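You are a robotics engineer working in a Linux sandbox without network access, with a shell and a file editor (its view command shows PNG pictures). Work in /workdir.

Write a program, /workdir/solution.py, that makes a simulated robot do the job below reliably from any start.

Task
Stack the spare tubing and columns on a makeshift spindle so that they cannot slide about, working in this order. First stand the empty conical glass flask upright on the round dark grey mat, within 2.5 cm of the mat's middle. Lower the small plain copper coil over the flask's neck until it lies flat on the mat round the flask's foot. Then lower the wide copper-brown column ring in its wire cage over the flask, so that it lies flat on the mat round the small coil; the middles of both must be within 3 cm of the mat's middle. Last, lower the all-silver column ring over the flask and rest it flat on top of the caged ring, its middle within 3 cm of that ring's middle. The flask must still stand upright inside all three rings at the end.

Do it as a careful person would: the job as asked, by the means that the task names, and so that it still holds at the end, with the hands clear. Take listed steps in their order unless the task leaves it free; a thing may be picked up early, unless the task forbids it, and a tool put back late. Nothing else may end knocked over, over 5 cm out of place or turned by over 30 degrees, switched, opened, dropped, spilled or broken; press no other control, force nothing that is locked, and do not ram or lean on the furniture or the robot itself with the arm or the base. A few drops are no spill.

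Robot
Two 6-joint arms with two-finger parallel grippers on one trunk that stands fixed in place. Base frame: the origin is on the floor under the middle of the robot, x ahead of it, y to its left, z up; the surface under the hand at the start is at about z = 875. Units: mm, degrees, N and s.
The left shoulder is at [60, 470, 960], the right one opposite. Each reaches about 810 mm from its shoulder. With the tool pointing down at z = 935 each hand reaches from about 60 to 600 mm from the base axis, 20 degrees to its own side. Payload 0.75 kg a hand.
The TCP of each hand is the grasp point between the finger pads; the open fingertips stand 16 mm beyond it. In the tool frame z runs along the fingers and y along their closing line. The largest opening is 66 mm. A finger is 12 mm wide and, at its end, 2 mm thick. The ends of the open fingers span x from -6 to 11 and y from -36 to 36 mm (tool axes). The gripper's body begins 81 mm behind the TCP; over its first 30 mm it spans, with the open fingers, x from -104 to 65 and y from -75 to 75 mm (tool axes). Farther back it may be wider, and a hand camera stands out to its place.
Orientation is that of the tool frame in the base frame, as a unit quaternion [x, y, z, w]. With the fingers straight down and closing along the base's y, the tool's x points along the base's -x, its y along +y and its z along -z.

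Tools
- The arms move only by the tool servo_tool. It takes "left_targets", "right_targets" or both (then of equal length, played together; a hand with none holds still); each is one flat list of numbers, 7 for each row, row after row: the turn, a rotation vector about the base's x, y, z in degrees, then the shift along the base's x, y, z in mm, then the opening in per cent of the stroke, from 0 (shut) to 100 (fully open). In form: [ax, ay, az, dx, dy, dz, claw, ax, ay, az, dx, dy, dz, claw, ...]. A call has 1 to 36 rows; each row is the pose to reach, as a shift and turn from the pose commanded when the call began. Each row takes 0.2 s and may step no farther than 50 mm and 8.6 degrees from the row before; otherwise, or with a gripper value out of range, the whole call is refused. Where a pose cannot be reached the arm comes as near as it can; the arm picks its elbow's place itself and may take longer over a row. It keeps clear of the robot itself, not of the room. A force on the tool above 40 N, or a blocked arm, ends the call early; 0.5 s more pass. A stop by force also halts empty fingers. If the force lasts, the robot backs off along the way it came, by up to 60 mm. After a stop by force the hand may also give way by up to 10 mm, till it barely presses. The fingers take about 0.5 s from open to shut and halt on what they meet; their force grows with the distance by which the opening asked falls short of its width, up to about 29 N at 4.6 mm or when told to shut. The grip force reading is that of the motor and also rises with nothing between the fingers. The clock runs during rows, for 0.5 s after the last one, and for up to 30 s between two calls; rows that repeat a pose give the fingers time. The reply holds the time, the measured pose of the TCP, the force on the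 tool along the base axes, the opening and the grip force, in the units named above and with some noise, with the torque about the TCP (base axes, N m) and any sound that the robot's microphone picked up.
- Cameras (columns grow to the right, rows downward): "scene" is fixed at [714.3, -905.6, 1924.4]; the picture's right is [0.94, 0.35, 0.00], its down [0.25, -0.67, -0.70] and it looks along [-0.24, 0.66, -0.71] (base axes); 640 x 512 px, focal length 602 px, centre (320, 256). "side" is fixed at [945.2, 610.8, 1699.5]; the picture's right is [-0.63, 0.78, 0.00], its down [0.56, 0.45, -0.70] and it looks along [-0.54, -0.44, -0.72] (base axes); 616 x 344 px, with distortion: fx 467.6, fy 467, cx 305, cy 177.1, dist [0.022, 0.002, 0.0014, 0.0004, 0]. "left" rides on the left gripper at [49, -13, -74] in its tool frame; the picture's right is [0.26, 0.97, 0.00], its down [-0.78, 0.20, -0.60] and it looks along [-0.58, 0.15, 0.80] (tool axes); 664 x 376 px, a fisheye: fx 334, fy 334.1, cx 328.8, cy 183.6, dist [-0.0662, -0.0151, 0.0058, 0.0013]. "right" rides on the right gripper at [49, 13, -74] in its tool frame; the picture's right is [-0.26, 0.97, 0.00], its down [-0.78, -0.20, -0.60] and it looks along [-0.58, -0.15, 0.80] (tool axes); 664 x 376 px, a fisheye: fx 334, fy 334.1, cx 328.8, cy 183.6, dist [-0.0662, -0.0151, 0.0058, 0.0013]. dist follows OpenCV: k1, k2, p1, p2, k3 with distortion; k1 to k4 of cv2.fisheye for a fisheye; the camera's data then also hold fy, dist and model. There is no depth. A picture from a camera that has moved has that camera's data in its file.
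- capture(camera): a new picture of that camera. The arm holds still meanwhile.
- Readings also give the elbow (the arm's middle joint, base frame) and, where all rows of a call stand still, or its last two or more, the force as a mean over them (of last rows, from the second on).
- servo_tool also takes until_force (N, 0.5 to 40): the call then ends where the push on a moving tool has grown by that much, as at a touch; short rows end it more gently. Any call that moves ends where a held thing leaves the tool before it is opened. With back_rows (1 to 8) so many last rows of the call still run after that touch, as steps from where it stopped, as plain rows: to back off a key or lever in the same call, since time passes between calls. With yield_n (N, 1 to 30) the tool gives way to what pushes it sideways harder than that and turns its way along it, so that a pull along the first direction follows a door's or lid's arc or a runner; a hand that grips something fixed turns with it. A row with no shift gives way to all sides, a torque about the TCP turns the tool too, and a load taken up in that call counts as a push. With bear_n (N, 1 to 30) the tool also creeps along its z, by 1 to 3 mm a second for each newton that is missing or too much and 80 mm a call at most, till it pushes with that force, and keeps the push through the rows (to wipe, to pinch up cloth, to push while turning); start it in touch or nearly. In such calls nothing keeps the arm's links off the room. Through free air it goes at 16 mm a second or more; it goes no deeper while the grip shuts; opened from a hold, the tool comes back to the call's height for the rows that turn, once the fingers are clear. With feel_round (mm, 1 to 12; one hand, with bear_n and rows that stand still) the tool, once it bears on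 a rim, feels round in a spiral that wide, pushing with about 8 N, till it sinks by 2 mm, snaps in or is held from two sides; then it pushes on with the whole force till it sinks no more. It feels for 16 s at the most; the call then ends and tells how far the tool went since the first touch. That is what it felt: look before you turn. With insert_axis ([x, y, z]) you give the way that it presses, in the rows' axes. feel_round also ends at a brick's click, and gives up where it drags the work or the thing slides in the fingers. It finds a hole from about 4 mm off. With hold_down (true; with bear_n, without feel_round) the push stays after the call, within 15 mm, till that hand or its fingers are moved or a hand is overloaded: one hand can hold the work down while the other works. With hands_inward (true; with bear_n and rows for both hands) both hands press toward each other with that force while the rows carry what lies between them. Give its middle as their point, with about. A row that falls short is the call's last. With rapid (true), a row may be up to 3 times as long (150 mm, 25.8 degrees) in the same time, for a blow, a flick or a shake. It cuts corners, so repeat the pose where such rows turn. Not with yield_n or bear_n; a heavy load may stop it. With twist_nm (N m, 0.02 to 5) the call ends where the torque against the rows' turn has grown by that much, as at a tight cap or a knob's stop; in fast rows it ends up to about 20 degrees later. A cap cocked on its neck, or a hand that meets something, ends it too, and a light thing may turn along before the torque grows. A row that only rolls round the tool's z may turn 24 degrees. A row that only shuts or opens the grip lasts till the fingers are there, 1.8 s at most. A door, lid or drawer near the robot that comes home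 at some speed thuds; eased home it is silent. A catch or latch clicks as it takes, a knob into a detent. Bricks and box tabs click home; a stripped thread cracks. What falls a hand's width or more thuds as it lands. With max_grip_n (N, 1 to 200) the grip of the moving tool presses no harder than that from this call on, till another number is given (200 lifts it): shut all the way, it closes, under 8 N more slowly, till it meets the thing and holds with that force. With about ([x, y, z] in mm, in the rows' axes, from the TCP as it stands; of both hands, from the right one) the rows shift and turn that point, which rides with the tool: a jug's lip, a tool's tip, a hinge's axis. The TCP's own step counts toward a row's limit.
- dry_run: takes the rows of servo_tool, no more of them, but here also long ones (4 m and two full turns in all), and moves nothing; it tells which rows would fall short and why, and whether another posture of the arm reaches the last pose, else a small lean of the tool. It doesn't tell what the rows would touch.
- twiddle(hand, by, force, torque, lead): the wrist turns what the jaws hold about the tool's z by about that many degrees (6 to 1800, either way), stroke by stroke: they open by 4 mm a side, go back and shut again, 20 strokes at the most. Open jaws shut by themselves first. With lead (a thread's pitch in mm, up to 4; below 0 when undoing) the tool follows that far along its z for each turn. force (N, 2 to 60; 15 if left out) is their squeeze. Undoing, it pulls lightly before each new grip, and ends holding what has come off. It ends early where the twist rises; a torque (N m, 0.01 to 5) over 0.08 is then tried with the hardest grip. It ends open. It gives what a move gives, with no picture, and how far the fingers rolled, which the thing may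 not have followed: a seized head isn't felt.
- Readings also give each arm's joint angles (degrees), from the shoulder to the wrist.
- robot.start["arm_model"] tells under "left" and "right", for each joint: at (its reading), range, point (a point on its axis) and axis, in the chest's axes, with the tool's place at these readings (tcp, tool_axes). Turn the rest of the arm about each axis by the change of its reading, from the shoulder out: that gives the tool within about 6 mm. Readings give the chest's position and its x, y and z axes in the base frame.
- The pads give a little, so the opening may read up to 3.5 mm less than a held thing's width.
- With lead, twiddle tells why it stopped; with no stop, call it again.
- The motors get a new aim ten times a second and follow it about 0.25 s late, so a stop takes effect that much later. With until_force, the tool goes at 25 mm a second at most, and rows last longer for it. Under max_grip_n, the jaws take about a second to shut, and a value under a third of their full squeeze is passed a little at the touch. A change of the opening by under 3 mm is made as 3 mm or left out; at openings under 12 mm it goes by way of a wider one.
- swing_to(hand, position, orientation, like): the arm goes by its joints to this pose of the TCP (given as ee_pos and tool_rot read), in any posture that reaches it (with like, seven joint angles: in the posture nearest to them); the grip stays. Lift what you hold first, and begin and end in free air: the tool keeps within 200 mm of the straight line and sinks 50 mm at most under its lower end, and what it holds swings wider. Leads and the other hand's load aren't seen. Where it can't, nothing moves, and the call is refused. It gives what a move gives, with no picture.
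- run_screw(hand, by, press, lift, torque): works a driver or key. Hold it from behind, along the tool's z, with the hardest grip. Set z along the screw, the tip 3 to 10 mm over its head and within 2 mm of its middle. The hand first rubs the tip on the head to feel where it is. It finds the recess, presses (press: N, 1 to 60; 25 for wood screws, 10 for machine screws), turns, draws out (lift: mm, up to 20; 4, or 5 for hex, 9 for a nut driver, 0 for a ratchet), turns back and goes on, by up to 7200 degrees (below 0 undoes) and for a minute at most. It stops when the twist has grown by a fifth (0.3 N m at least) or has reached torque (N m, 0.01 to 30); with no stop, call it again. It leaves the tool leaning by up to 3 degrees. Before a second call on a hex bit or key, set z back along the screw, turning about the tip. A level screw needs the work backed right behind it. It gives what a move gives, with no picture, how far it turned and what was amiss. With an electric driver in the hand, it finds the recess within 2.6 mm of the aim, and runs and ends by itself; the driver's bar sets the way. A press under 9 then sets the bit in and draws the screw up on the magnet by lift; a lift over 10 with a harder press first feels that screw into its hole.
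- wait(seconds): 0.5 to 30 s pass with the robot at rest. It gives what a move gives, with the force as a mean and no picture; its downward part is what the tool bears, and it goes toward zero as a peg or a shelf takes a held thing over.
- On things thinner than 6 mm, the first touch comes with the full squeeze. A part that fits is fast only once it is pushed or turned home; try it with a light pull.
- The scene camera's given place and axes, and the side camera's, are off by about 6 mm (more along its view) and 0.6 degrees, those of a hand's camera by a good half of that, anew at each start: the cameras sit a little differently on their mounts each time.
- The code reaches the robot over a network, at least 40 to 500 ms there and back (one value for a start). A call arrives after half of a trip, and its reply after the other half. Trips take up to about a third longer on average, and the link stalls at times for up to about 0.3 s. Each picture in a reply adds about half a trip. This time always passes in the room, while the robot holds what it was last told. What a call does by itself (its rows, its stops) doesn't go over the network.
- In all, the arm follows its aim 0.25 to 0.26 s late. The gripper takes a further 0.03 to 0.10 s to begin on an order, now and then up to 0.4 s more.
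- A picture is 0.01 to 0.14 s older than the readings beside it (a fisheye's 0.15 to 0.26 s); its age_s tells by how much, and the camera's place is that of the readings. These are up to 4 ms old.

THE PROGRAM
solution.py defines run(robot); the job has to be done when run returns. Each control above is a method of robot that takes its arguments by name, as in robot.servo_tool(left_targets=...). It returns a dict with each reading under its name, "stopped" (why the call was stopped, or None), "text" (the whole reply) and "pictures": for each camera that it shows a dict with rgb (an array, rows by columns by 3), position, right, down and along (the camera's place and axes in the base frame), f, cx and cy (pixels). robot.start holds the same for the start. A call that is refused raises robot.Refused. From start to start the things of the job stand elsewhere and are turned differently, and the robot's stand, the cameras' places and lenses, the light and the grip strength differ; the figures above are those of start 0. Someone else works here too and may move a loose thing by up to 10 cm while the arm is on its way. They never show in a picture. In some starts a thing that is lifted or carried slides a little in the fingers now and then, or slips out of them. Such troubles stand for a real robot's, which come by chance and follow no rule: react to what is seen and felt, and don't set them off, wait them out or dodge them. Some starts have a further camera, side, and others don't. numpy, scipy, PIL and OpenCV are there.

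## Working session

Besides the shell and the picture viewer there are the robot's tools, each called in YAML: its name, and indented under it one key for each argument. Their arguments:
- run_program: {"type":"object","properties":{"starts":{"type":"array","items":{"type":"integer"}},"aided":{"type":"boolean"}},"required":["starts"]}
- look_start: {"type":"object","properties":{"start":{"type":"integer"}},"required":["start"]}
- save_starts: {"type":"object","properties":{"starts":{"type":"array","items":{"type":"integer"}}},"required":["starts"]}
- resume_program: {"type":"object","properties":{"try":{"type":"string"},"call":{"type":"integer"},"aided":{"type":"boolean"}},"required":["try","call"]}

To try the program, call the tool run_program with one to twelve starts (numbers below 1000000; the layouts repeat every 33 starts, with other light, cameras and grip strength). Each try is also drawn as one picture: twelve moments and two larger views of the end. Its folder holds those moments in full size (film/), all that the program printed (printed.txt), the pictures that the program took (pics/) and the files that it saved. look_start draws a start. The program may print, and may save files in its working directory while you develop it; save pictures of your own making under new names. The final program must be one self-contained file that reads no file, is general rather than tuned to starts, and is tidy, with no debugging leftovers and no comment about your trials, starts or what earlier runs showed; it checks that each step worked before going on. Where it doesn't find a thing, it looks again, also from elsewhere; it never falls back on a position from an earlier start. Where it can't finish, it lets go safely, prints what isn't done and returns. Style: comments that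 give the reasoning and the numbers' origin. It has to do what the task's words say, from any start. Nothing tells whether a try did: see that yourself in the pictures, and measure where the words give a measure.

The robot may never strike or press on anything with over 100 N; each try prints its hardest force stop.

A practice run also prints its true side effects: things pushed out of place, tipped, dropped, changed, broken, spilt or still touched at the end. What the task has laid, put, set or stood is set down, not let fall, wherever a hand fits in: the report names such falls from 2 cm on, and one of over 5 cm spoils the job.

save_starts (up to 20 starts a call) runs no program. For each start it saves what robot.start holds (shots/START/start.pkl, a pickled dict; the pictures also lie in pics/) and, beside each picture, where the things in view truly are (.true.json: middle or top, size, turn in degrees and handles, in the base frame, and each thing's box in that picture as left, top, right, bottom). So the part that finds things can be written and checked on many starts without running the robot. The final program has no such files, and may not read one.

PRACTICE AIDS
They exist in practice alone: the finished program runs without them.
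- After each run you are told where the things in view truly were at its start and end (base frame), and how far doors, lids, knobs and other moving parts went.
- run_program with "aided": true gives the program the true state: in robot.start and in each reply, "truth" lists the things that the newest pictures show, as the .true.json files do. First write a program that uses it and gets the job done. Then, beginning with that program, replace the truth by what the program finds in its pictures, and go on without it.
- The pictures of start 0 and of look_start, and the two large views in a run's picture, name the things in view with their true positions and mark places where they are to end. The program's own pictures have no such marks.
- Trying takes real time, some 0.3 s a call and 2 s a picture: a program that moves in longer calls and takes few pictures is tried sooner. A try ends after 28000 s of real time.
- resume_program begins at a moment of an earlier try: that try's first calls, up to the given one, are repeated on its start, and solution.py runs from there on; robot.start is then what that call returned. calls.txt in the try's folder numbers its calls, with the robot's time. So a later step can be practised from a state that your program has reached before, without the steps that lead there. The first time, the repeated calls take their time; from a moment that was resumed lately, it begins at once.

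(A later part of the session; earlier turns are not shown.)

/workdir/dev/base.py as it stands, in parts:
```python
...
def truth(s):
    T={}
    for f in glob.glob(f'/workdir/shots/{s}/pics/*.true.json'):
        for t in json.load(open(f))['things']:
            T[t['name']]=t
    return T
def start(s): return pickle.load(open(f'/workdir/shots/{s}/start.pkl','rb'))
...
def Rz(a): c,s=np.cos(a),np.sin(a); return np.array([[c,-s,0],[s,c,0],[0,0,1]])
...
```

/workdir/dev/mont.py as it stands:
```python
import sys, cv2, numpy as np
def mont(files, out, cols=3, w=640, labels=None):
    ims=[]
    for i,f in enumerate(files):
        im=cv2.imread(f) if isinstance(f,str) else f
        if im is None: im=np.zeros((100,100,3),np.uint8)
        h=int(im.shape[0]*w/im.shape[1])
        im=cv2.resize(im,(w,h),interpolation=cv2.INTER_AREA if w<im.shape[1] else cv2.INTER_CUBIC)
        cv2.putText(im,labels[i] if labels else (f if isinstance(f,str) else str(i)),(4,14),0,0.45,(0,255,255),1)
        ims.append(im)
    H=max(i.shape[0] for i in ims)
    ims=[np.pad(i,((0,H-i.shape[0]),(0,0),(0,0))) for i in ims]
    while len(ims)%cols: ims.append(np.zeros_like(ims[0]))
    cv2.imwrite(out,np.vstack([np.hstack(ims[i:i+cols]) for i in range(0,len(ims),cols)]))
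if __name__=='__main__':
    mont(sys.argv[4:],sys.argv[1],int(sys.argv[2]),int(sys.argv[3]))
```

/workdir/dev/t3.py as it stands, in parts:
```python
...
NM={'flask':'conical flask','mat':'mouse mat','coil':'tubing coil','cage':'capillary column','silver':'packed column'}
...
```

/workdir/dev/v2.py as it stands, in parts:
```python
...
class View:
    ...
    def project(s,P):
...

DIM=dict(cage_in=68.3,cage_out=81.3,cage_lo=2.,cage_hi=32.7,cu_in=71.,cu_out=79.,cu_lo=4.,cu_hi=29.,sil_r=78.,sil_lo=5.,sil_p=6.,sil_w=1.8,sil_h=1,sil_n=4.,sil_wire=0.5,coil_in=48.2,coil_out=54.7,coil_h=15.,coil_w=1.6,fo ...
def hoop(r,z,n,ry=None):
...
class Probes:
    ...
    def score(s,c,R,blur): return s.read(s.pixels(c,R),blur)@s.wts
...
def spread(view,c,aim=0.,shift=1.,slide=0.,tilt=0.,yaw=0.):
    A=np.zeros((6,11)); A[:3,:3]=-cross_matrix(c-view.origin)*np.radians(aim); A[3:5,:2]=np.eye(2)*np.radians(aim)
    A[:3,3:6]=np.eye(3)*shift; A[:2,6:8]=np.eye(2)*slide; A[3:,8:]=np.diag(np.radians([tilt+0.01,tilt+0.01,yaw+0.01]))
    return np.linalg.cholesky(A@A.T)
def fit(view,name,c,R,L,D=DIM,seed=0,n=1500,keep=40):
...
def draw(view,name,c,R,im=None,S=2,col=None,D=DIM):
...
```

View /workdir/dev/m1.png

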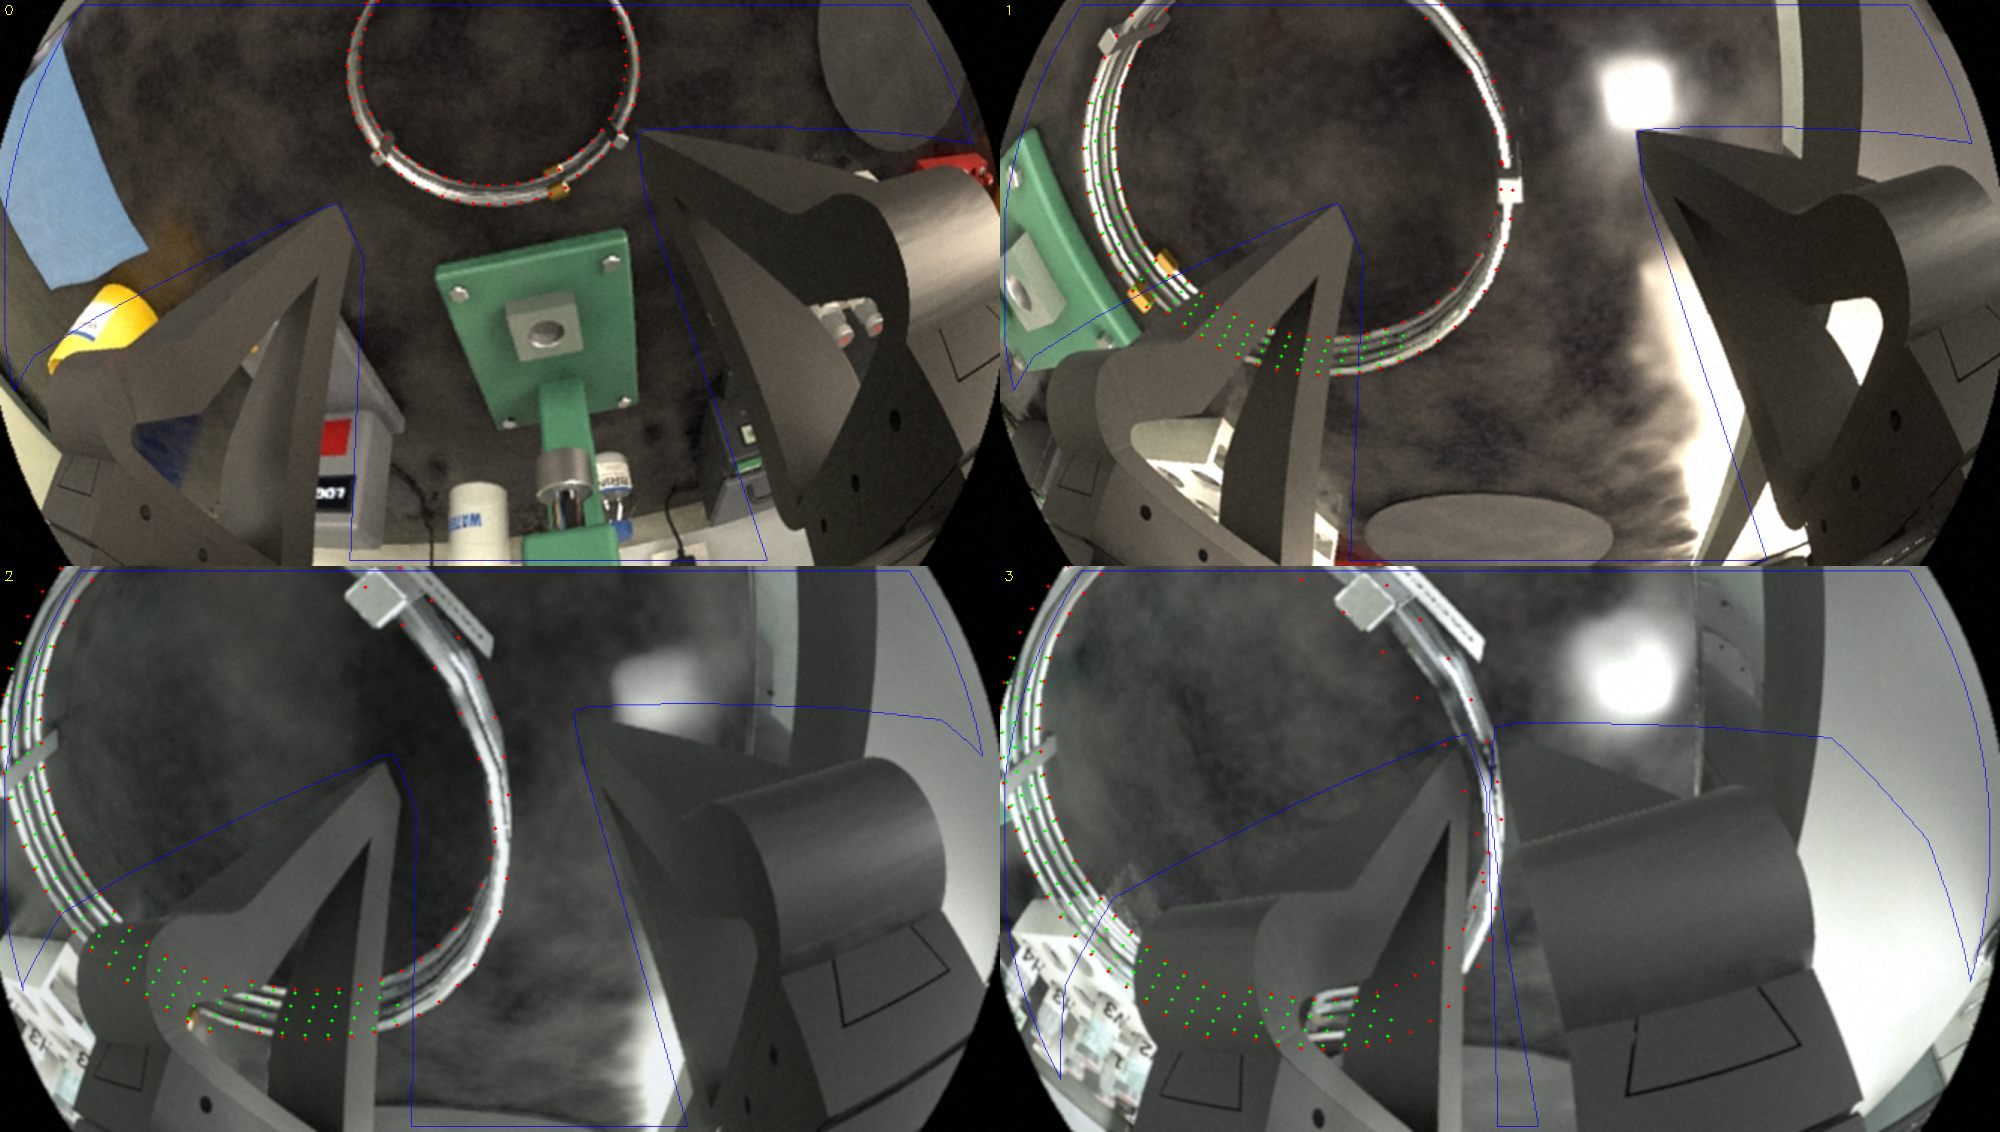

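```bash
cd /workdir; sed -i 's/sil_w=1.8,sil_h=1/sil_w=1.35,sil_h=0/' dev/v2.py; cat >> dev/v2.py <<'EOF'
def search(view,name,lo,hi,z,count=4,D=DIM,blur=1.5):
    mid=np.append((lo+hi)/2,z); far=np.linalg.norm(mid-view.origin)
    step=max(3,1.8*far/view.focal[0]); k=max(4,int(0.12*far/step))
    cell=np.stack([*np.meshgrid(*[(np.arange(k)-(k-1)/2)*step]*2),np.zeros((k,k))],-1).reshape(-1,3)
    places,scores=[],[]
    for x in np.arange(lo[0]+k*step/2,hi[0]+k*step/2,k*step):
        for y in np.arange(lo[1]+k*step/2,hi[1]+k*step/2,k*step):
            c=np.array([x,y,z]);pr=Probes(view,name,c,np.eye(3),dict(D,mat_a=105.5,mat_b=105.5))
            places.append(c+cell);scores.append(pr.score(c+cell,np.eye(3),blur))
    places,scores=np.vstack(places),np.concatenate(scores)
    out=[]
    for _ in range(count):
        i=np.argmax(scores);out.append((places[i],scores[i]));scores[np.linalg.norm(places-places[i],axis=1)<25]=-1
    return out
EOF
cat > dev/t6.py <<'EOF'
import sys; sys.path.insert(0,'dev')
from t3 import *
cv2.setNumThreads(1)
for s in range(int(sys.argv[1]),40,2):
    T=truth(s);P=start(s)['pictures']
    for cam in('scene','side'):
        v=View(P[cam]);t0=time.time();line=f'{s:2d} {cam:5s}'
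        for nm in NM:
            c=np.array(T[NM[nm]]['centre'])
            rs=[]
            for p,sc in search(v,nm,np.array([220,-650]),np.array([680,650]),875):
                r=max((fit(v,nm,p,Rz(y),spread(v,p,shift=1,slide=4,yaw=15*(nm=='mat')),n=100,keep=6) for y in ((0,0.8,1.6,2.4) if nm=='mat' else (0,))),key=lambda r:r[2])
                rs.append((np.linalg.norm((r[0]-c)[:2]),r[2]))
            good=[r for r in rs if r[0]<45];bad=[r[1] for r in rs if r[0]>=45] or [0]
            g=max(good,key=lambda r:r[1]) if good else (99,0)
            line+=f' | {nm} {g[0]:2.0f} {g[1]:.2f}/{max(bad):.2f}'+('!' if g[1]<=max(bad) else ' ')
        print(line,f'{time.time()-t0:.1f}',flush=True)
EOF
export OMP_NUM_THREADS=1; python dev/t6.py 0 > dev/o1.txt & python dev/t6.py 1 > dev/o2.txt; wait; cat dev/o1.txt dev/o2.txt | sort -n
```

```text
 0 scene | flask 11 0.52/0.12  | mat 99 0.00/0.16! | coil 12 0.40/0.13  | cage 12 0.11/0.04  | silver  8 0.38/0.24  4.6
 0 side  | flask  1 0.41/0.19  | mat  3 0.49/0.17  | coil  1 0.44/0.11  | cage 10 0.11/0.03  | silver  6 0.25/0.14  3.8
 1 scene | flask 13 0.43/0.14  | mat 99 0.00/0.18! | coil 16 0.40/0.14  | cage 23 0.12/0.09  | silver 15 0.30/0.16  5.8
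 1 side  | flask  6 0.32/0.18  | mat  5 0.42/0.20  | coil  7 0.44/0.18  | cage  7 0.12/0.07  | silver  1 0.37/0.24  2.2
 2 scene | flask 10 0.31/0.11  | mat 99 0.00/0.17! | coil 10 0.50/0.10  | cage 29 0.13/0.06  | silver 11 0.24/0.16  3.8
 2 side  | flask  6 0.52/0.14  | mat 99 0.00/0.18! | coil  7 0.44/0.17  | cage 12 0.16/0.03  | silver  5 0.36/0.20  2.4
 3 scene | flask  8 0.44/0.12  | mat 12 0.39/0.11  | coil 12 0.43/0.12  | cage  2 0.14/0.05  | silver 10 0.29/0.16  4.4
 3 side  | flask 16 0.45/0.23  | mat 13 0.47/0.19  | coil 16 0.39/0.11  | cage 19 0.13/0.07  | silver 11 0.35/0.24  1.6
 4 scene | flask 17 0.46/0.08  | mat 15 0.46/0.12  | coil 18 0.41/0.13  | cage 17 0.08/0.10! | silver 12 0.24/0.15  3.5
 4 side  | flask 11 0.46/0.15  | mat  9 0.31/0.15  | coil 12 0.47/0.15  | cage 19 0.14/0.03  | silver  2 0.26/0.26! 1.6
 5 scene | flask  6 0.58/0.13  | mat  5 0.50/0.10  | coil  7 0.51/0.11  | cage 11 0.15/0.06  | silver  9 0.29/0.15  3.2
 5 side  | flask 12 0.49/0.15  | mat 11 0.28/0.17  | coil 14 0.50/0.14  | cage 11 0.13/0.05  | silver  9 0.32/0.26  1.8
 6 scene | flask 10 0.51/0.10  | mat  8 0.38/0.09  | coil 10 0.42/0.12  | cage 11 0.09/0.05  | silver  9 0.39/0.17  4.0
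 6 side  | flask 16 0.39/0.11  | mat 12 0.45/0.13  | coil 16 0.45/0.19  | cage 22 0.13/0.07  | silver  4 0.29/0.21  1.6
 7 scene | flask  7 0.54/0.15  | mat  7 0.39/0.13  | coil  7 0.33/0.12  | cage 13 0.14/0.06  | silver  5 0.42/0.13  4.7
 7 side  | flask 10 0.49/0.15  | mat 10 0.51/0.15  | coil 10 0.47/0.09  | cage 12 0.12/0.05  | silver  7 0.32/0.13  3.5
 8 scene | flask 11 0.52/0.15  | mat 99 0.00/0.15! | coil 10 0.48/0.15  | cage 18 0.14/0.05  | silver 10 0.36/0.22  3.4
 8 side  | flask  3 0.44/0.16  | mat  4 0.29/0.13  | coil  4 0.45/0.09  | cage  7 0.13/0.10  | silver  8 0.32/0.18  4.0
 9 scene | flask 16 0.54/0.10  | mat 12 0.36/0.14  | coil 19 0.48/0.13  | cage 22 0.12/0.07  | silver 13 0.13/0.12  3.9
 9 side  | flask  7 0.45/0.09  | mat 10 0.47/0.12  | coil  8 0.48/0.10  | cage  8 0.11/0.11! | silver  9 0.38/0.15  3.9
10 scene | flask 16 0.54/0.16  | mat 13 0.45/0.16  | coil 13 0.46/0.11  | cage 22 0.12/0.07  | silver 17 0.25/0.19  4.0
10 side  | flask  1 0.52/0.11  | mat  3 0.49/0.13  | coil  3 0.50/0.08  | cage  7 0.10/0.08  | silver  4 0.34/0.12  2.8
11 scene | flask  6 0.41/0.11  | mat  4 0.49/0.15  | coil  5 0.36/0.06  | cage 32 0.19/0.04  | silver 14 0.31/0.14  5.6
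11 side  | flask  6 0.50/0.14  | mat  8 0.43/0.16  | coil  7 0.50/0.13  | cage  3 0.13/0.03  | silver  4 0.41/0.25  3.4
12 scene | flask  1 0.48/0.11  | mat  2 0.44/0.10  | coil  0 0.46/0.08  | cage 12 0.14/0.04  | silver 10 0.31/0.12  3.9
12 side  | flask  7 0.37/0.12  | mat  6 0.43/0.18  | coil  7 0.46/0.15  | cage  6 0.14/0.08  | silver  5 0.31/0.27  1.6
13 scene | flask 12 0.40/0.13  | mat 11 0.43/0.12  | coil 11 0.39/0.09  | cage 11 0.15/0.06  | silver 22 0.43/0.17  3.5
13 side  | flask 19 0.48/0.15  | mat 18 0.38/0.17  | coil 21 0.48/0.16  | cage 29 0.20/0.04  | silver 14 0.32/0.21  1.4
14 scene | flask 23 0.54/0.12  | mat 15 0.44/0.15  | coil 25 0.44/0.11  | cage 26 0.14/0.06  | silver 10 0.27/0.09  5.6
14 side  | flask  9 0.25/0.12  | mat 99 0.00/0.15! | coil  8 0.52/0.17  | cage  7 0.15/0.06  | silver  5 0.39/0.24  2.8
15 scene | flask 13 0.54/0.12  | mat 11 0.37/0.13  | coil 16 0.40/0.10  | cage 35 0.13/0.04  | silver 10 0.31/0.14  4.4
15 side  | flask  8 0.48/0.18  | mat 10 0.45/0.16  | coil  9 0.47/0.10  | cage  3 0.03/0.07! | silver  9 0.35/0.16  1.7
16 scene | flask  6 0.41/0.07  | mat  8 0.40/0.13  | coil  6 0.42/0.12  | cage 16 0.12/0.06  | silver 14 0.32/0.16  4.1
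16 side  | flask 13 0.59/0.14  | mat 15 0.43/0.15  | coil 15 0.45/0.08  | cage 16 0.13/0.04  | silver 14 0.22/0.13  3.7
17 scene | flask  6 0.54/0.09  | mat  6 0.49/0.12  | coil 10 0.48/0.10  | cage 13 0.13/0.06  | silver  6 0.21/0.10  4.1
17 side  | flask  5 0.50/0.12  | mat  4 0.42/0.14  | coil  5 0.51/0.12  | cage  2 0.13/0.07  | silver  5 0.39/0.24  2.7
18 scene | flask  5 0.56/0.10  | mat  4 0.50/0.14  | coil  6 0.46/0.08  | cage 22 0.14/0.07  | silver  3 0.32/0.11  3.9
18 side  | flask  5 0.50/0.14  | mat  5 0.37/0.15  | coil  7 0.48/0.15  | cage 11 0.15/0.05  | silver  7 0.39/0.22  2.2
19 scene | flask  5 0.44/0.12  | mat  8 0.48/0.13  | coil  7 0.52/0.09  | cage  9 0.09/0.07  | silver 15 0.30/0.19  3.7
19 side  | flask  9 0.39/0.18  | mat 99 0.00/0.17! | coil  8 0.47/0.19  | cage  9 0.15/0.00  | silver  5 0.34/0.27  1.8
20 scene | flask 10 0.45/0.11  | mat  7 0.47/0.17  | coil 10 0.37/0.08  | cage 30 0.41/0.07  | silver 18 0.34/0.12  4.1
20 side  | flask  1 0.44/0.11  | mat  1 0.51/0.18  | coil  3 0.48/0.17  | cage  8 0.11/0.07  | silver  3 0.23/0.21  2.7
21 scene | flask  5 0.55/0.12  | mat  6 0.51/0.17  | coil  5 0.57/0.09  | cage  6 0.12/0.07  | silver  8 0.22/0.15  2.8
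21 side  | flask 12 0.46/0.11  | mat 12 0.44/0.13  | coil 12 0.48/0.12  | cage 12 0.18/0.05  | silver 10 0.38/0.22  1.9
22 scene | flask  7 0.51/0.10  | mat  6 0.32/0.17  | coil  6 0.48/0.13  | cage  8 0.19/0.04  | silver  9 0.33/0.22  2.6
22 side  | flask  8 0.55/0.12  | mat  9 0.48/0.14  | coil 10 0.52/0.09  | cage 10 0.07/0.08! | silver  9 0.30/0.13  2.9
23 scene | flask  8 0.52/0.13  | mat 99 0.00/0.15! | coil  8 0.47/0.12  | cage 13 0.11/0.05  | silver  6 0.23/0.18  3.0
23 side  | flask 13 0.37/0.25  | mat 13 0.31/0.19  | coil 13 0.46/0.14  | cage 13 0.13/0.08  | silver 11 0.37/0.24  2.2
24 scene | flask  7 0.49/0.11  | mat  7 0.48/0.15  | coil  9 0.44/0.10  | cage 20 0.24/0.04  | silver 23 0.37/0.15  4.5
24 side  | flask  4 0.41/0.16  | mat  3 0.46/0.16  | coil  3 0.42/0.13  | cage  5 0.13/0.05  | silver  7 0.35/0.24  1.6
25 scene | flask 19 0.38/0.10  | mat 11 0.46/0.17  | coil 18 0.33/0.11  | cage 38 0.13/0.11  | silver  9 0.22/0.13  5.4
25 side  | flask 11 0.54/0.12  | mat 13 0.49/0.13  | coil 13 0.45/0.11  | cage 15 0.09/0.08  | silver 12 0.37/0.10  2.7
26 scene | flask  6 0.53/0.14  | mat  5 0.40/0.19  | coil  5 0.38/0.11  | cage  8 0.13/0.12  | silver  7 0.22/0.20  3.1
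26 side  | flask 11 0.46/0.16  | mat 99 0.00/0.19! | coil 13 0.47/0.13  | cage 14 0.14/0.07  | silver  2 0.28/0.22  2.4
27 scene | flask  8 0.43/0.11  | mat  8 0.50/0.17  | coil  7 0.40/0.16  | cage  4 0.13/0.07  | silver  3 0.28/0.17  4.7
27 side  | flask  2 0.55/0.12  | mat  2 0.47/0.15  | coil  2 0.54/0.09  | cage  5 0.12/0.07  | silver  2 0.40/0.16  2.7
28 scene | flask 10 0.54/0.10  | mat 11 0.47/0.17  | coil 10 0.39/0.07  | cage 11 0.12/0.05  | silver  6 0.35/0.12  4.2
28 side  | flask 10 0.48/0.17  | mat 10 0.37/0.14  | coil 11 0.49/0.13  | cage 13 0.17/0.07  | silver 11 0.28/0.18  2.8
29 scene | flask  7 0.50/0.13  | mat 99 0.00/0.13! | coil 10 0.44/0.15  | cage 16 0.16/0.04  | silver 10 0.34/0.24  2.9
29 side  | flask  3 0.44/0.12  | mat  5 0.49/0.12  | coil  4 0.48/0.09  | cage  4 0.17/0.06  | silver  5 0.32/0.14  4.4
30 scene | flask 12 0.53/0.10  | mat 13 0.45/0.15  | coil 12 0.42/0.08  | cage 11 0.16/0.09  | silver 18 0.11/0.08  4.0
30 side  | flask  4 0.45/0.10  | mat  4 0.35/0.14  | coil  4 0.49/0.12  | cage 12 0.15/0.06  | silver  5 0.27/0.15  2.6
31 scene | flask  9 0.50/0.12  | mat 99 0.00/0.14! | coil  8 0.35/0.13  | cage  8 0.21/0.11  | silver  5 0.30/0.15  3.7
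31 side  | flask  6 0.50/0.22  | mat  7 0.50/0.15  | coil  4 0.42/0.10  | cage 10 0.10/0.08  | silver  3 0.28/0.14  2.7
32 scene | flask 13 0.51/0.11  | mat 13 0.51/0.14  | coil 12 0.46/0.07  | cage 12 0.14/0.04  | silver 13 0.20/0.13  3.9
32 side  | flask 11 0.38/0.14  | mat  7 0.34/0.17  | coil  9 0.46/0.12  | cage  5 0.15/0.05  | silver  4 0.35/0.22  1.4
33 scene | flask 18 0.49/0.10  | mat 99 0.00/0.20! | coil 19 0.42/0.15  | cage 25 0.12/0.08  | silver  8 0.40/0.20  2.6
33 side  | flask 12 0.41/0.22  | mat  9 0.43/0.16  | coil 12 0.41/0.10  | cage 14 0.16/0.05  | silver 27 0.19/0.15  2.4
34 scene | flask  6 0.52/0.13  | mat  4 0.39/0.16  | coil  8 0.43/0.12  | cage 17 0.17/0.06  | silver  7 0.30/0.21  2.9
34 side  | flask  9 0.53/0.13  | mat 10 0.52/0.16  | coil  9 0.50/0.09  | cage  9 0.15/0.08  | silver  8 0.40/0.13  2.3
35 scene | flask 18 0.53/0.11  | mat 99 0.00/0.18! | coil 20 0.50/0.11  | cage 16 0.12/0.10  | silver 19 0.20/0.09  3.3
35 side  | flask  3 0.43/0.16  | mat  3 0.44/0.22  | coil  3 0.46/0.14  | cage  6 0.13/0.06  | silver  3 0.20/0.24! 1.5
36 scene | flask  4 0.48/0.10  | mat  4 0.36/0.17  | coil  8 0.49/0.14  | cage  7 0.13/0.09  | silver  6 0.21/0.16  2.7
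36 side  | flask 28 0.25/0.15  | mat 24 0.45/0.20  | coil 25 0.40/0.21  | cage 25 0.14/0.07  | silver 17 0.34/0.23  1.3
37 scene | flask 12 0.49/0.19  | mat 12 0.35/0.15  | coil 11 0.40/0.15  | cage 13 0.19/0.09  | silver 12 0.26/0.25  2.4
37 side  | flask  3 0.56/0.11  | mat  2 0.52/0.17  | coil  4 0.45/0.08  | cage 14 0.05/0.08! | silver 10 0.31/0.11  3.1
38 scene | flask 13 0.50/0.11  | mat  9 0.45/0.19  | coil 14 0.46/0.17  | cage 20 0.15/0.09  | silver  8 0.41/0.15  3.0
38 side  | flask 15 0.57/0.17  | mat 17 0.39/0.18  | coil 17 0.42/0.08  | cage  9 0.07/0.06  | silver 16 0.21/0.11  3.2
39 scene | flask 12 0.49/0.09  | mat 11 0.49/0.14  | coil 12 0.45/0.10  | cage 18 0.20/0.09  | silver 22 0.38/0.11  4.0
39 side  | flask  6 0.49/0.22  | mat  5 0.37/0.16  | coil  4 0.47/0.11  | cage  2 0.16/0.03  | silver  1 0.35/0.24  2.6
```

```bash
cd /workdir; cat > dev/t7.py <<'EOF'
import sys; sys.path.insert(0,'dev')
from t3 import *
ims=[]
for nm,lst in(('cage',[(20,'scene'),(20,'side'),(15,'scene'),(15,'side'),(24,'scene'),(11,'scene'),(3,'side'),(10,'side')]),('mat',[(0,'scene'),(1,'scene'),(2,'scene'),(2,'side'),(8,'scene'),(14,'side'),(19,'side'),(23,'scene')])):
  for s,cam in lst:
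    T=truth(s);v=View(start(s)['pictures'][cam]);c=np.array(T[NM[nm]]['centre']);c[2]=875
    r=max((fit(v,nm,c,Rz(y),spread(v,c,aim=0.6,shift=15,yaw=15*(nm=='mat'))) for y in ((0,0.8,1.6,2.4) if nm=='mat' else (0,1))),key=lambda r:r[2])
    print(s,cam,nm,r[0]-c,round(r[2],2),T[NM[nm]],np.linalg.norm(r[0]-v.origin)/np.linalg.norm(c-v.origin)*1000)
    u=v.project(c+[0,0,15]).astype(int);S=5;h=50 if nm=='cage' else 70
    im=draw(v,nm,r[0],r[1],S=S);im=cv2.copyMakeBorder(im,h*S,h*S,h*S,h*S,0)
    ims.append(im[u[1]*S:(u[1]+2*h)*S,u[0]*S:(u[0]+2*h)*S])
mont(ims,'dev/m1.png',4,480)
EOF
python dev/t7.py
```

```text
20 scene cage [31.8 10.9 22.5] 0.5 {'name': 'capillary column', 'centre': [331.0, 407.0, 892.0], 'size': [174.0, 165.0, 34.0], 'yaw': -173.0, 'tilt': 0, 'foot_top_z': [875.0, 909.0], 'box': [317, 9, 472, 159]} 956.7164428641884
20 side cage [ 21.2 -35.2  24.2] 0.18 {'name': 'capillary column', 'centre': [331.0, 407.0, 892.0], 'size': [174.0, 165.0, 34.0], 'yaw': -173.0, 'tilt': 0, 'foot_top_z': [875.0, 909.0], 'box': [317, 9, 472, 159]} 960.8374595643502
15 scene cage [ 19.8 -32.6  35.8] 0.37 {'name': 'capillary column', 'centre': [362.0, 358.0, 892.0], 'size': [174.0, 165.0, 34.0], 'yaw': 150.0, 'tilt': 0, 'foot_top_z': [875.0, 909.0], 'box': [421, 17, 586, 195]} 960.4137471330625
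15 side cage [21.5  4.9 48.3] 0.39 {'name': 'capillary column', 'centre': [362.0, 358.0, 892.0], 'size': [174.0, 165.0, 34.0], 'yaw': 150.0, 'tilt': 0, 'foot_top_z': [875.0, 909.0], 'box': [421, 17, 586, 195]} 960.1511108145684
24 scene cage [25.6 11.6 30.1] 0.49 {'name': 'capillary column', 'centre': [398.0, 372.0, 892.0], 'size': [174.0, 165.0, 34.0], 'yaw': 78.0, 'tilt': 0, 'foot_top_z': [875.0, 909.0], 'box': [428, 80, 567, 247]} 956.9090927585038
11 scene cage [32.3  2.  32.6] 0.49 {'name': 'capillary column', 'centre': [327.0, 418.0, 892.0], 'size': [174.0, 165.0, 34.0], 'yaw': 5.0, 'tilt': 0, 'foot_top_z': [875.0, 909.0], 'box': [347, -8, 510, 148]} 954.3235513989503
3 side cage [-16.2 -25.3  23.3] 0.14 {'name': 'capillary column', 'centre': [452.0, 480.0, 892.0], 'size': [174.0, 165.0, 34.0], 'yaw': 85.0, 'tilt': 0, 'foot_top_z': [875.0, 909.0], 'box': [379, 101, 505, 226]} 983.9935517009043
10 side cage [25.4 -1.  48.5] 0.24 {'name': 'capillary column', 'centre': [368.0, 470.0, 892.0], 'size': [174.0, 165.0, 34.0], 'yaw': -2.0, 'tilt': 0, 'foot_top_z': [875.0, 909.0], 'box': [332, -107, 575, 130]} 946.5009209534232
0 scene mat [8.2 4.4 0.5] 0.35 {'name': 'mouse mat', 'centre': [442.0, -16.0, 876.0], 'size': [202.0, 220.0, 3.0], 'yaw': 180.0, 'tilt': 0, 'foot_top_z': [875.0, 878.0], 'box': [-13, -39, 98, 143]} 1000.6069872403742
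1 scene mat [ 4.4 -9.4 -1.8] 0.37 {'name': 'mouse mat', 'centre': [390.0, 0.0, 876.0], 'size': [202.0, 220.0, 3.0], 'yaw': -90.0, 'tilt': 0, 'foot_top_z': [875.0, 878.0], 'box': [7, -77, 162, 126]} 993.8982979927786
2 scene mat [ -1.3 -11.3   3.7] 0.46 {'name': 'mouse mat', 'centre': [377.0, -18.0, 876.0], 'size': [202.0, 220.0, 3.0], 'yaw': -173.0, 'tilt': 0, 'foot_top_z': [875.0, 878.0], 'box': [-10, -96, 154, 117]} 1000.1007720271133
2 side mat [ 13.6 -25.1  42.7] 0.18 {'name': 'mouse mat', 'centre': [377.0, -18.0, 876.0], 'size': [202.0, 220.0, 3.0], 'yaw': -173.0, 'tilt': 0, 'foot_top_z': [875.0, 878.0], 'box': [-10, -96, 154, 117]} 952.0755463238191
8 scene mat [  0.4 -10.3   2. ] 0.29 {'name': 'mouse mat', 'centre': [413.0, -63.0, 876.0], 'size': [202.0, 220.0, 3.0], 'yaw': 0.0, 'tilt': 0, 'foot_top_z': [875.0, 878.0], 'box': [-6, -120, 153, 97]} 995.1512495663912
14 side mat [ 71.9  63.7 -83.6] 0.31 {'name': 'mouse mat', 'centre': [390.0, -50.0, 876.0], 'size': [202.0, 220.0, 3.0], 'yaw': -90.0, 'tilt': 0, 'foot_top_z': [875.0, 878.0], 'box': [-10, -101, 154, 119]} 1072.7046045904133
19 side mat [-22.5 -74.1  58.5] 0.29 {'name': 'mouse mat', 'centre': [397.0, -23.0, 876.0], 'size': [202.0, 220.0, 3.0], 'yaw': -100.0, 'tilt': 0, 'foot_top_z': [875.0, 878.0], 'box': [-3, -104, 118, 81]} 907.5203959027227
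23 scene mat [ 5.8  7.  -5.5] 0.44 {'name': 'mouse mat', 'centre': [429.0, -57.0, 876.0], 'size': [202.0, 220.0, 3.0], 'yaw': -4.0, 'tilt': 0, 'foot_top_z': [875.0, 878.0], 'box': [13, -21, 159, 149]} 1006.7277678614512
```

View /workdir/dev/m1.png

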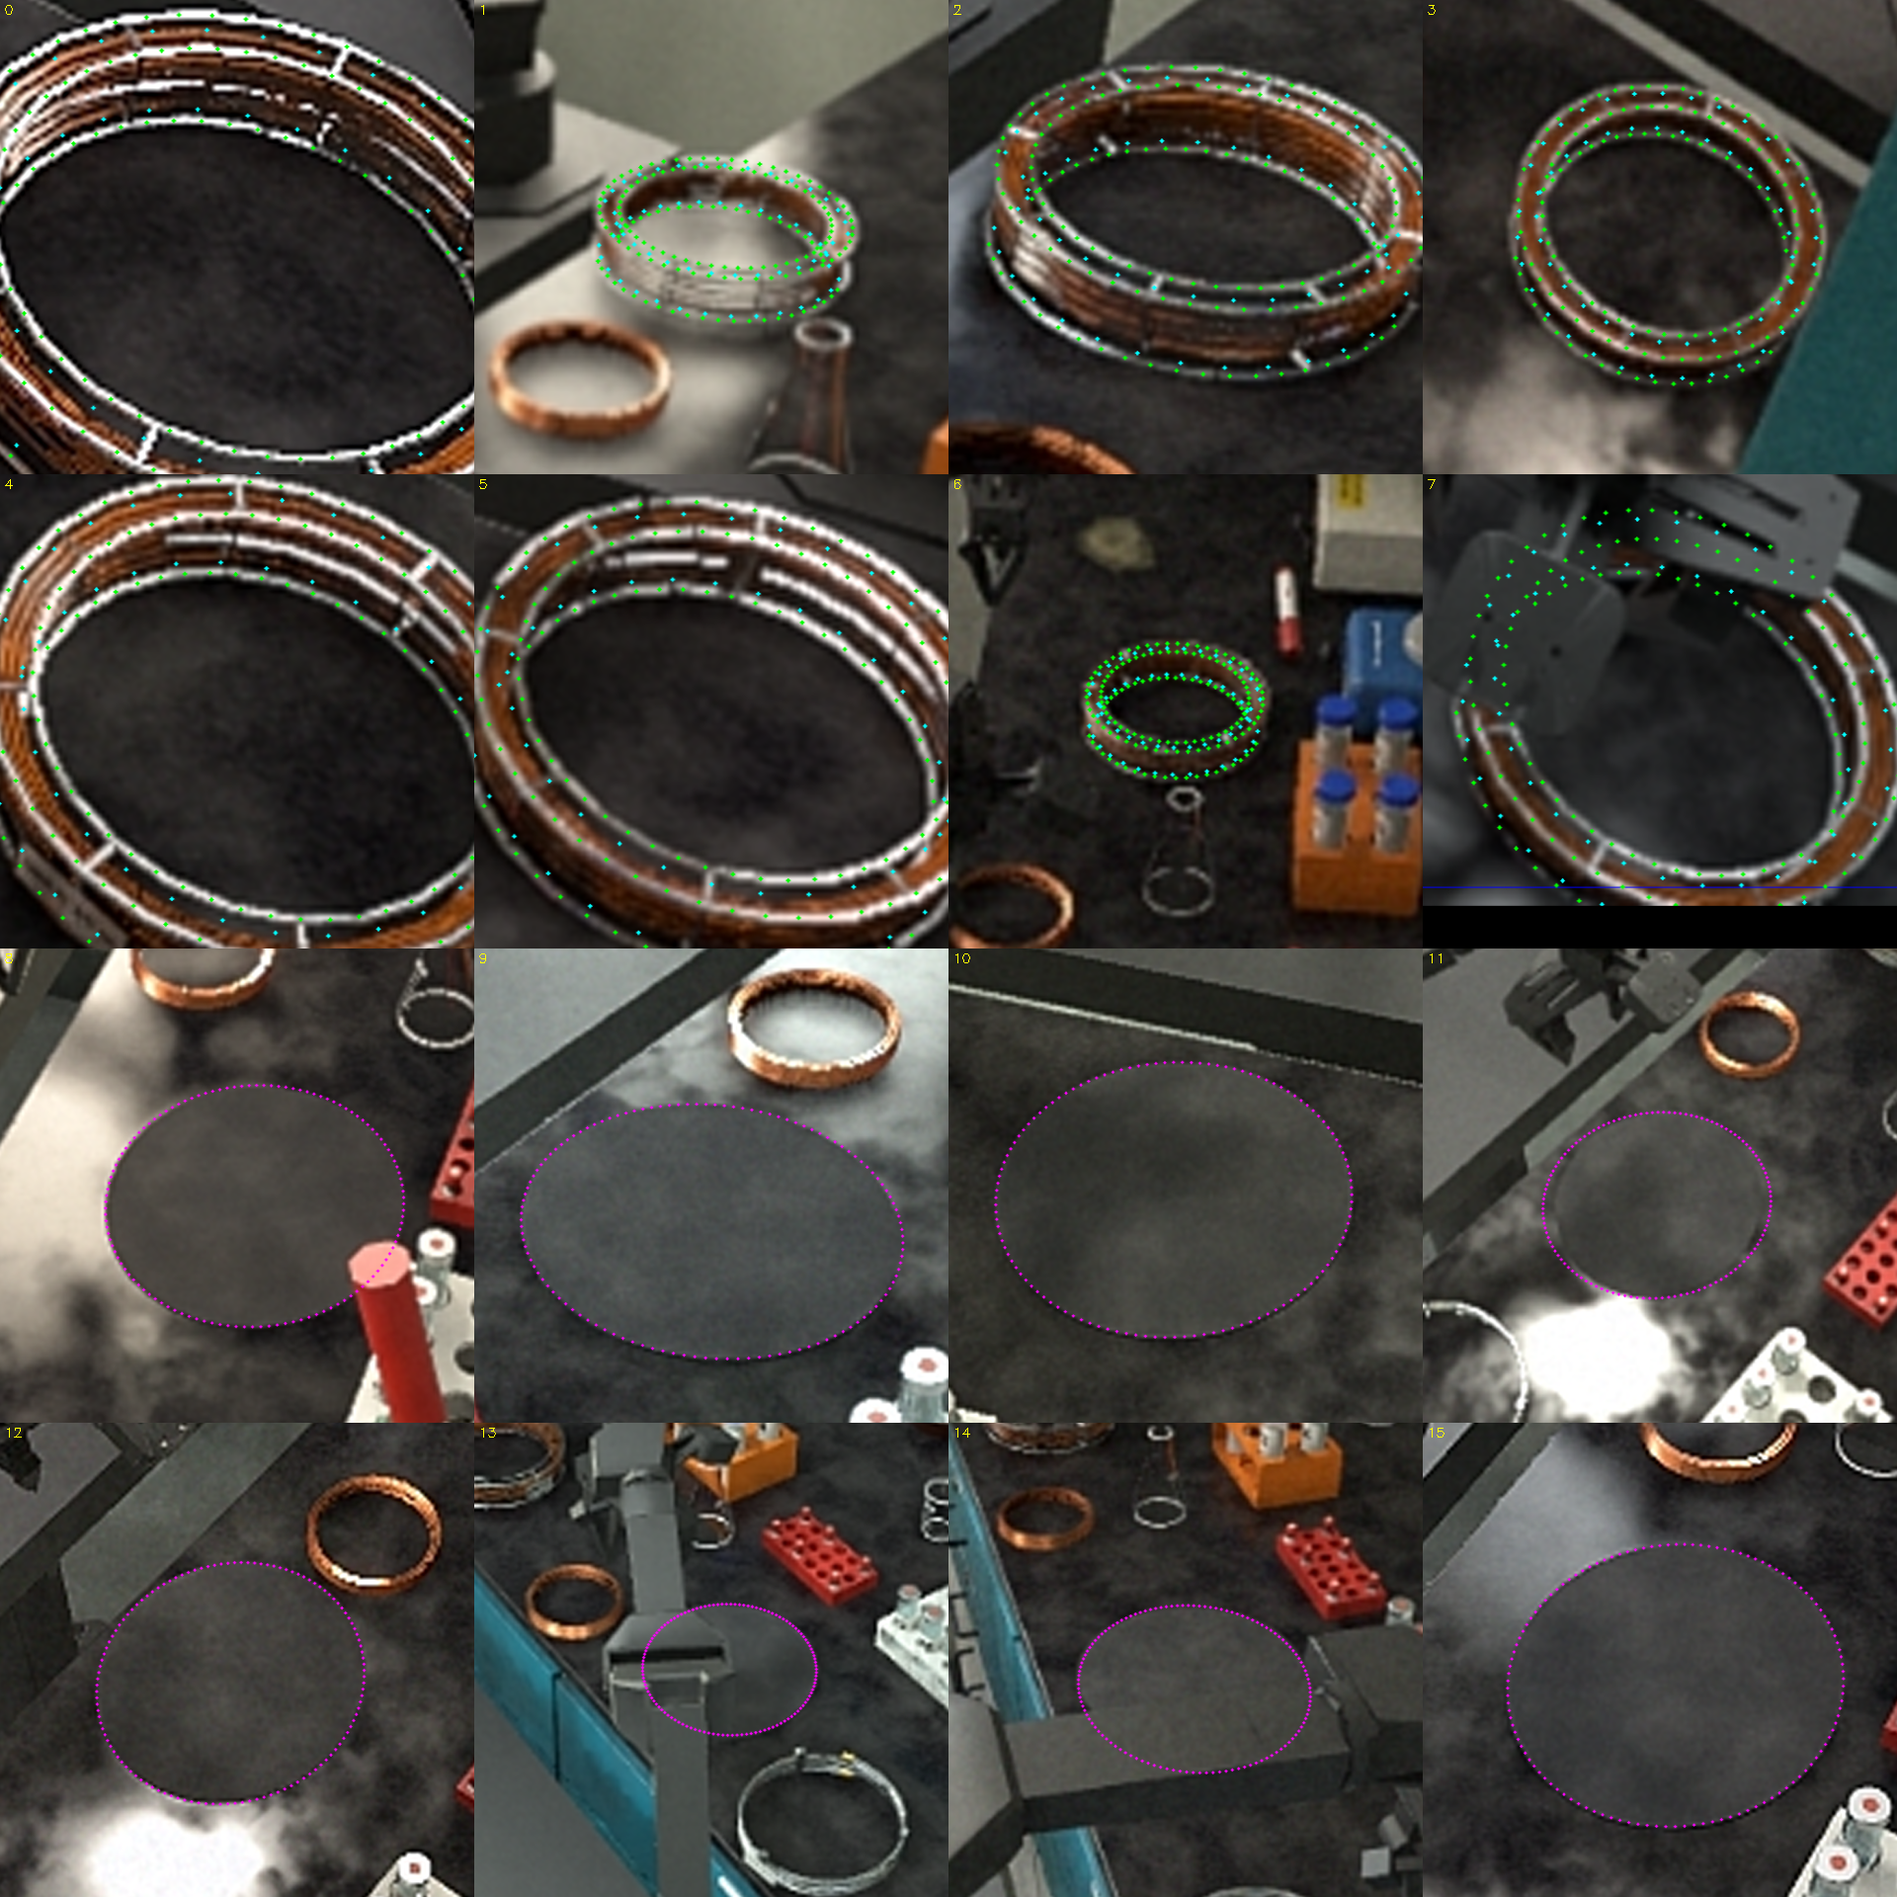

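```bash
cd /workdir; cat > dev/t8.py <<'EOF'
import sys; sys.path.insert(0,'dev')
from t3 import *
cv2.setNumThreads(1)
import v2
DIM.update(cage_in=71.4,cage_out=85.,cage_lo=1.2,cage_hi=33.3,cu_in=74.,cu_out=82.5)
res={n:[] for n in NM}
for s in range(40):
    T=truth(s);P=start(s)['pictures']
    for cam in('scene','side'):
        v=View(P[cam]);row={}
        for nm in NM:
            c=np.array(T[NM[nm]]['centre']);c[2]=875;d=c-v.origin
            if np.linalg.norm(d)>1500: continue
            L=spread(v,c,aim=0.5,shift=5,yaw=5*(nm=='mat'));C=L@L.T;C[:3,:3]+=np.outer(d,d)*0.02**2
            r=fit(v,nm,c,Rz(np.radians(T[NM[nm]]['yaw'])),np.linalg.cholesky(C),n=600,keep=15)
            if r[2]>0.25: res[nm].append((np.linalg.norm(d)/np.linalg.norm(r[0]-v.origin),r[2]))
for n,r in res.items():
    r=np.array(r);print(n,len(r),'scale %.4f +- %.4f'%(np.median(r[:,0]),r[:,0].std()),'score %.2f'%r[:,1].mean())
EOF
OMP_NUM_THREADS=1 python dev/t8.py
```

```text
flask 70 scale 0.9894 +- 0.0091 score 0.52
mat 71 scale 0.9968 +- 0.0071 score 0.44
coil 70 scale 0.9968 +- 0.0080 score 0.46
cage 55 scale 1.0006 +- 0.0045 score 0.40
silver 69 scale 1.0222 +- 0.0080 score 0.38
```

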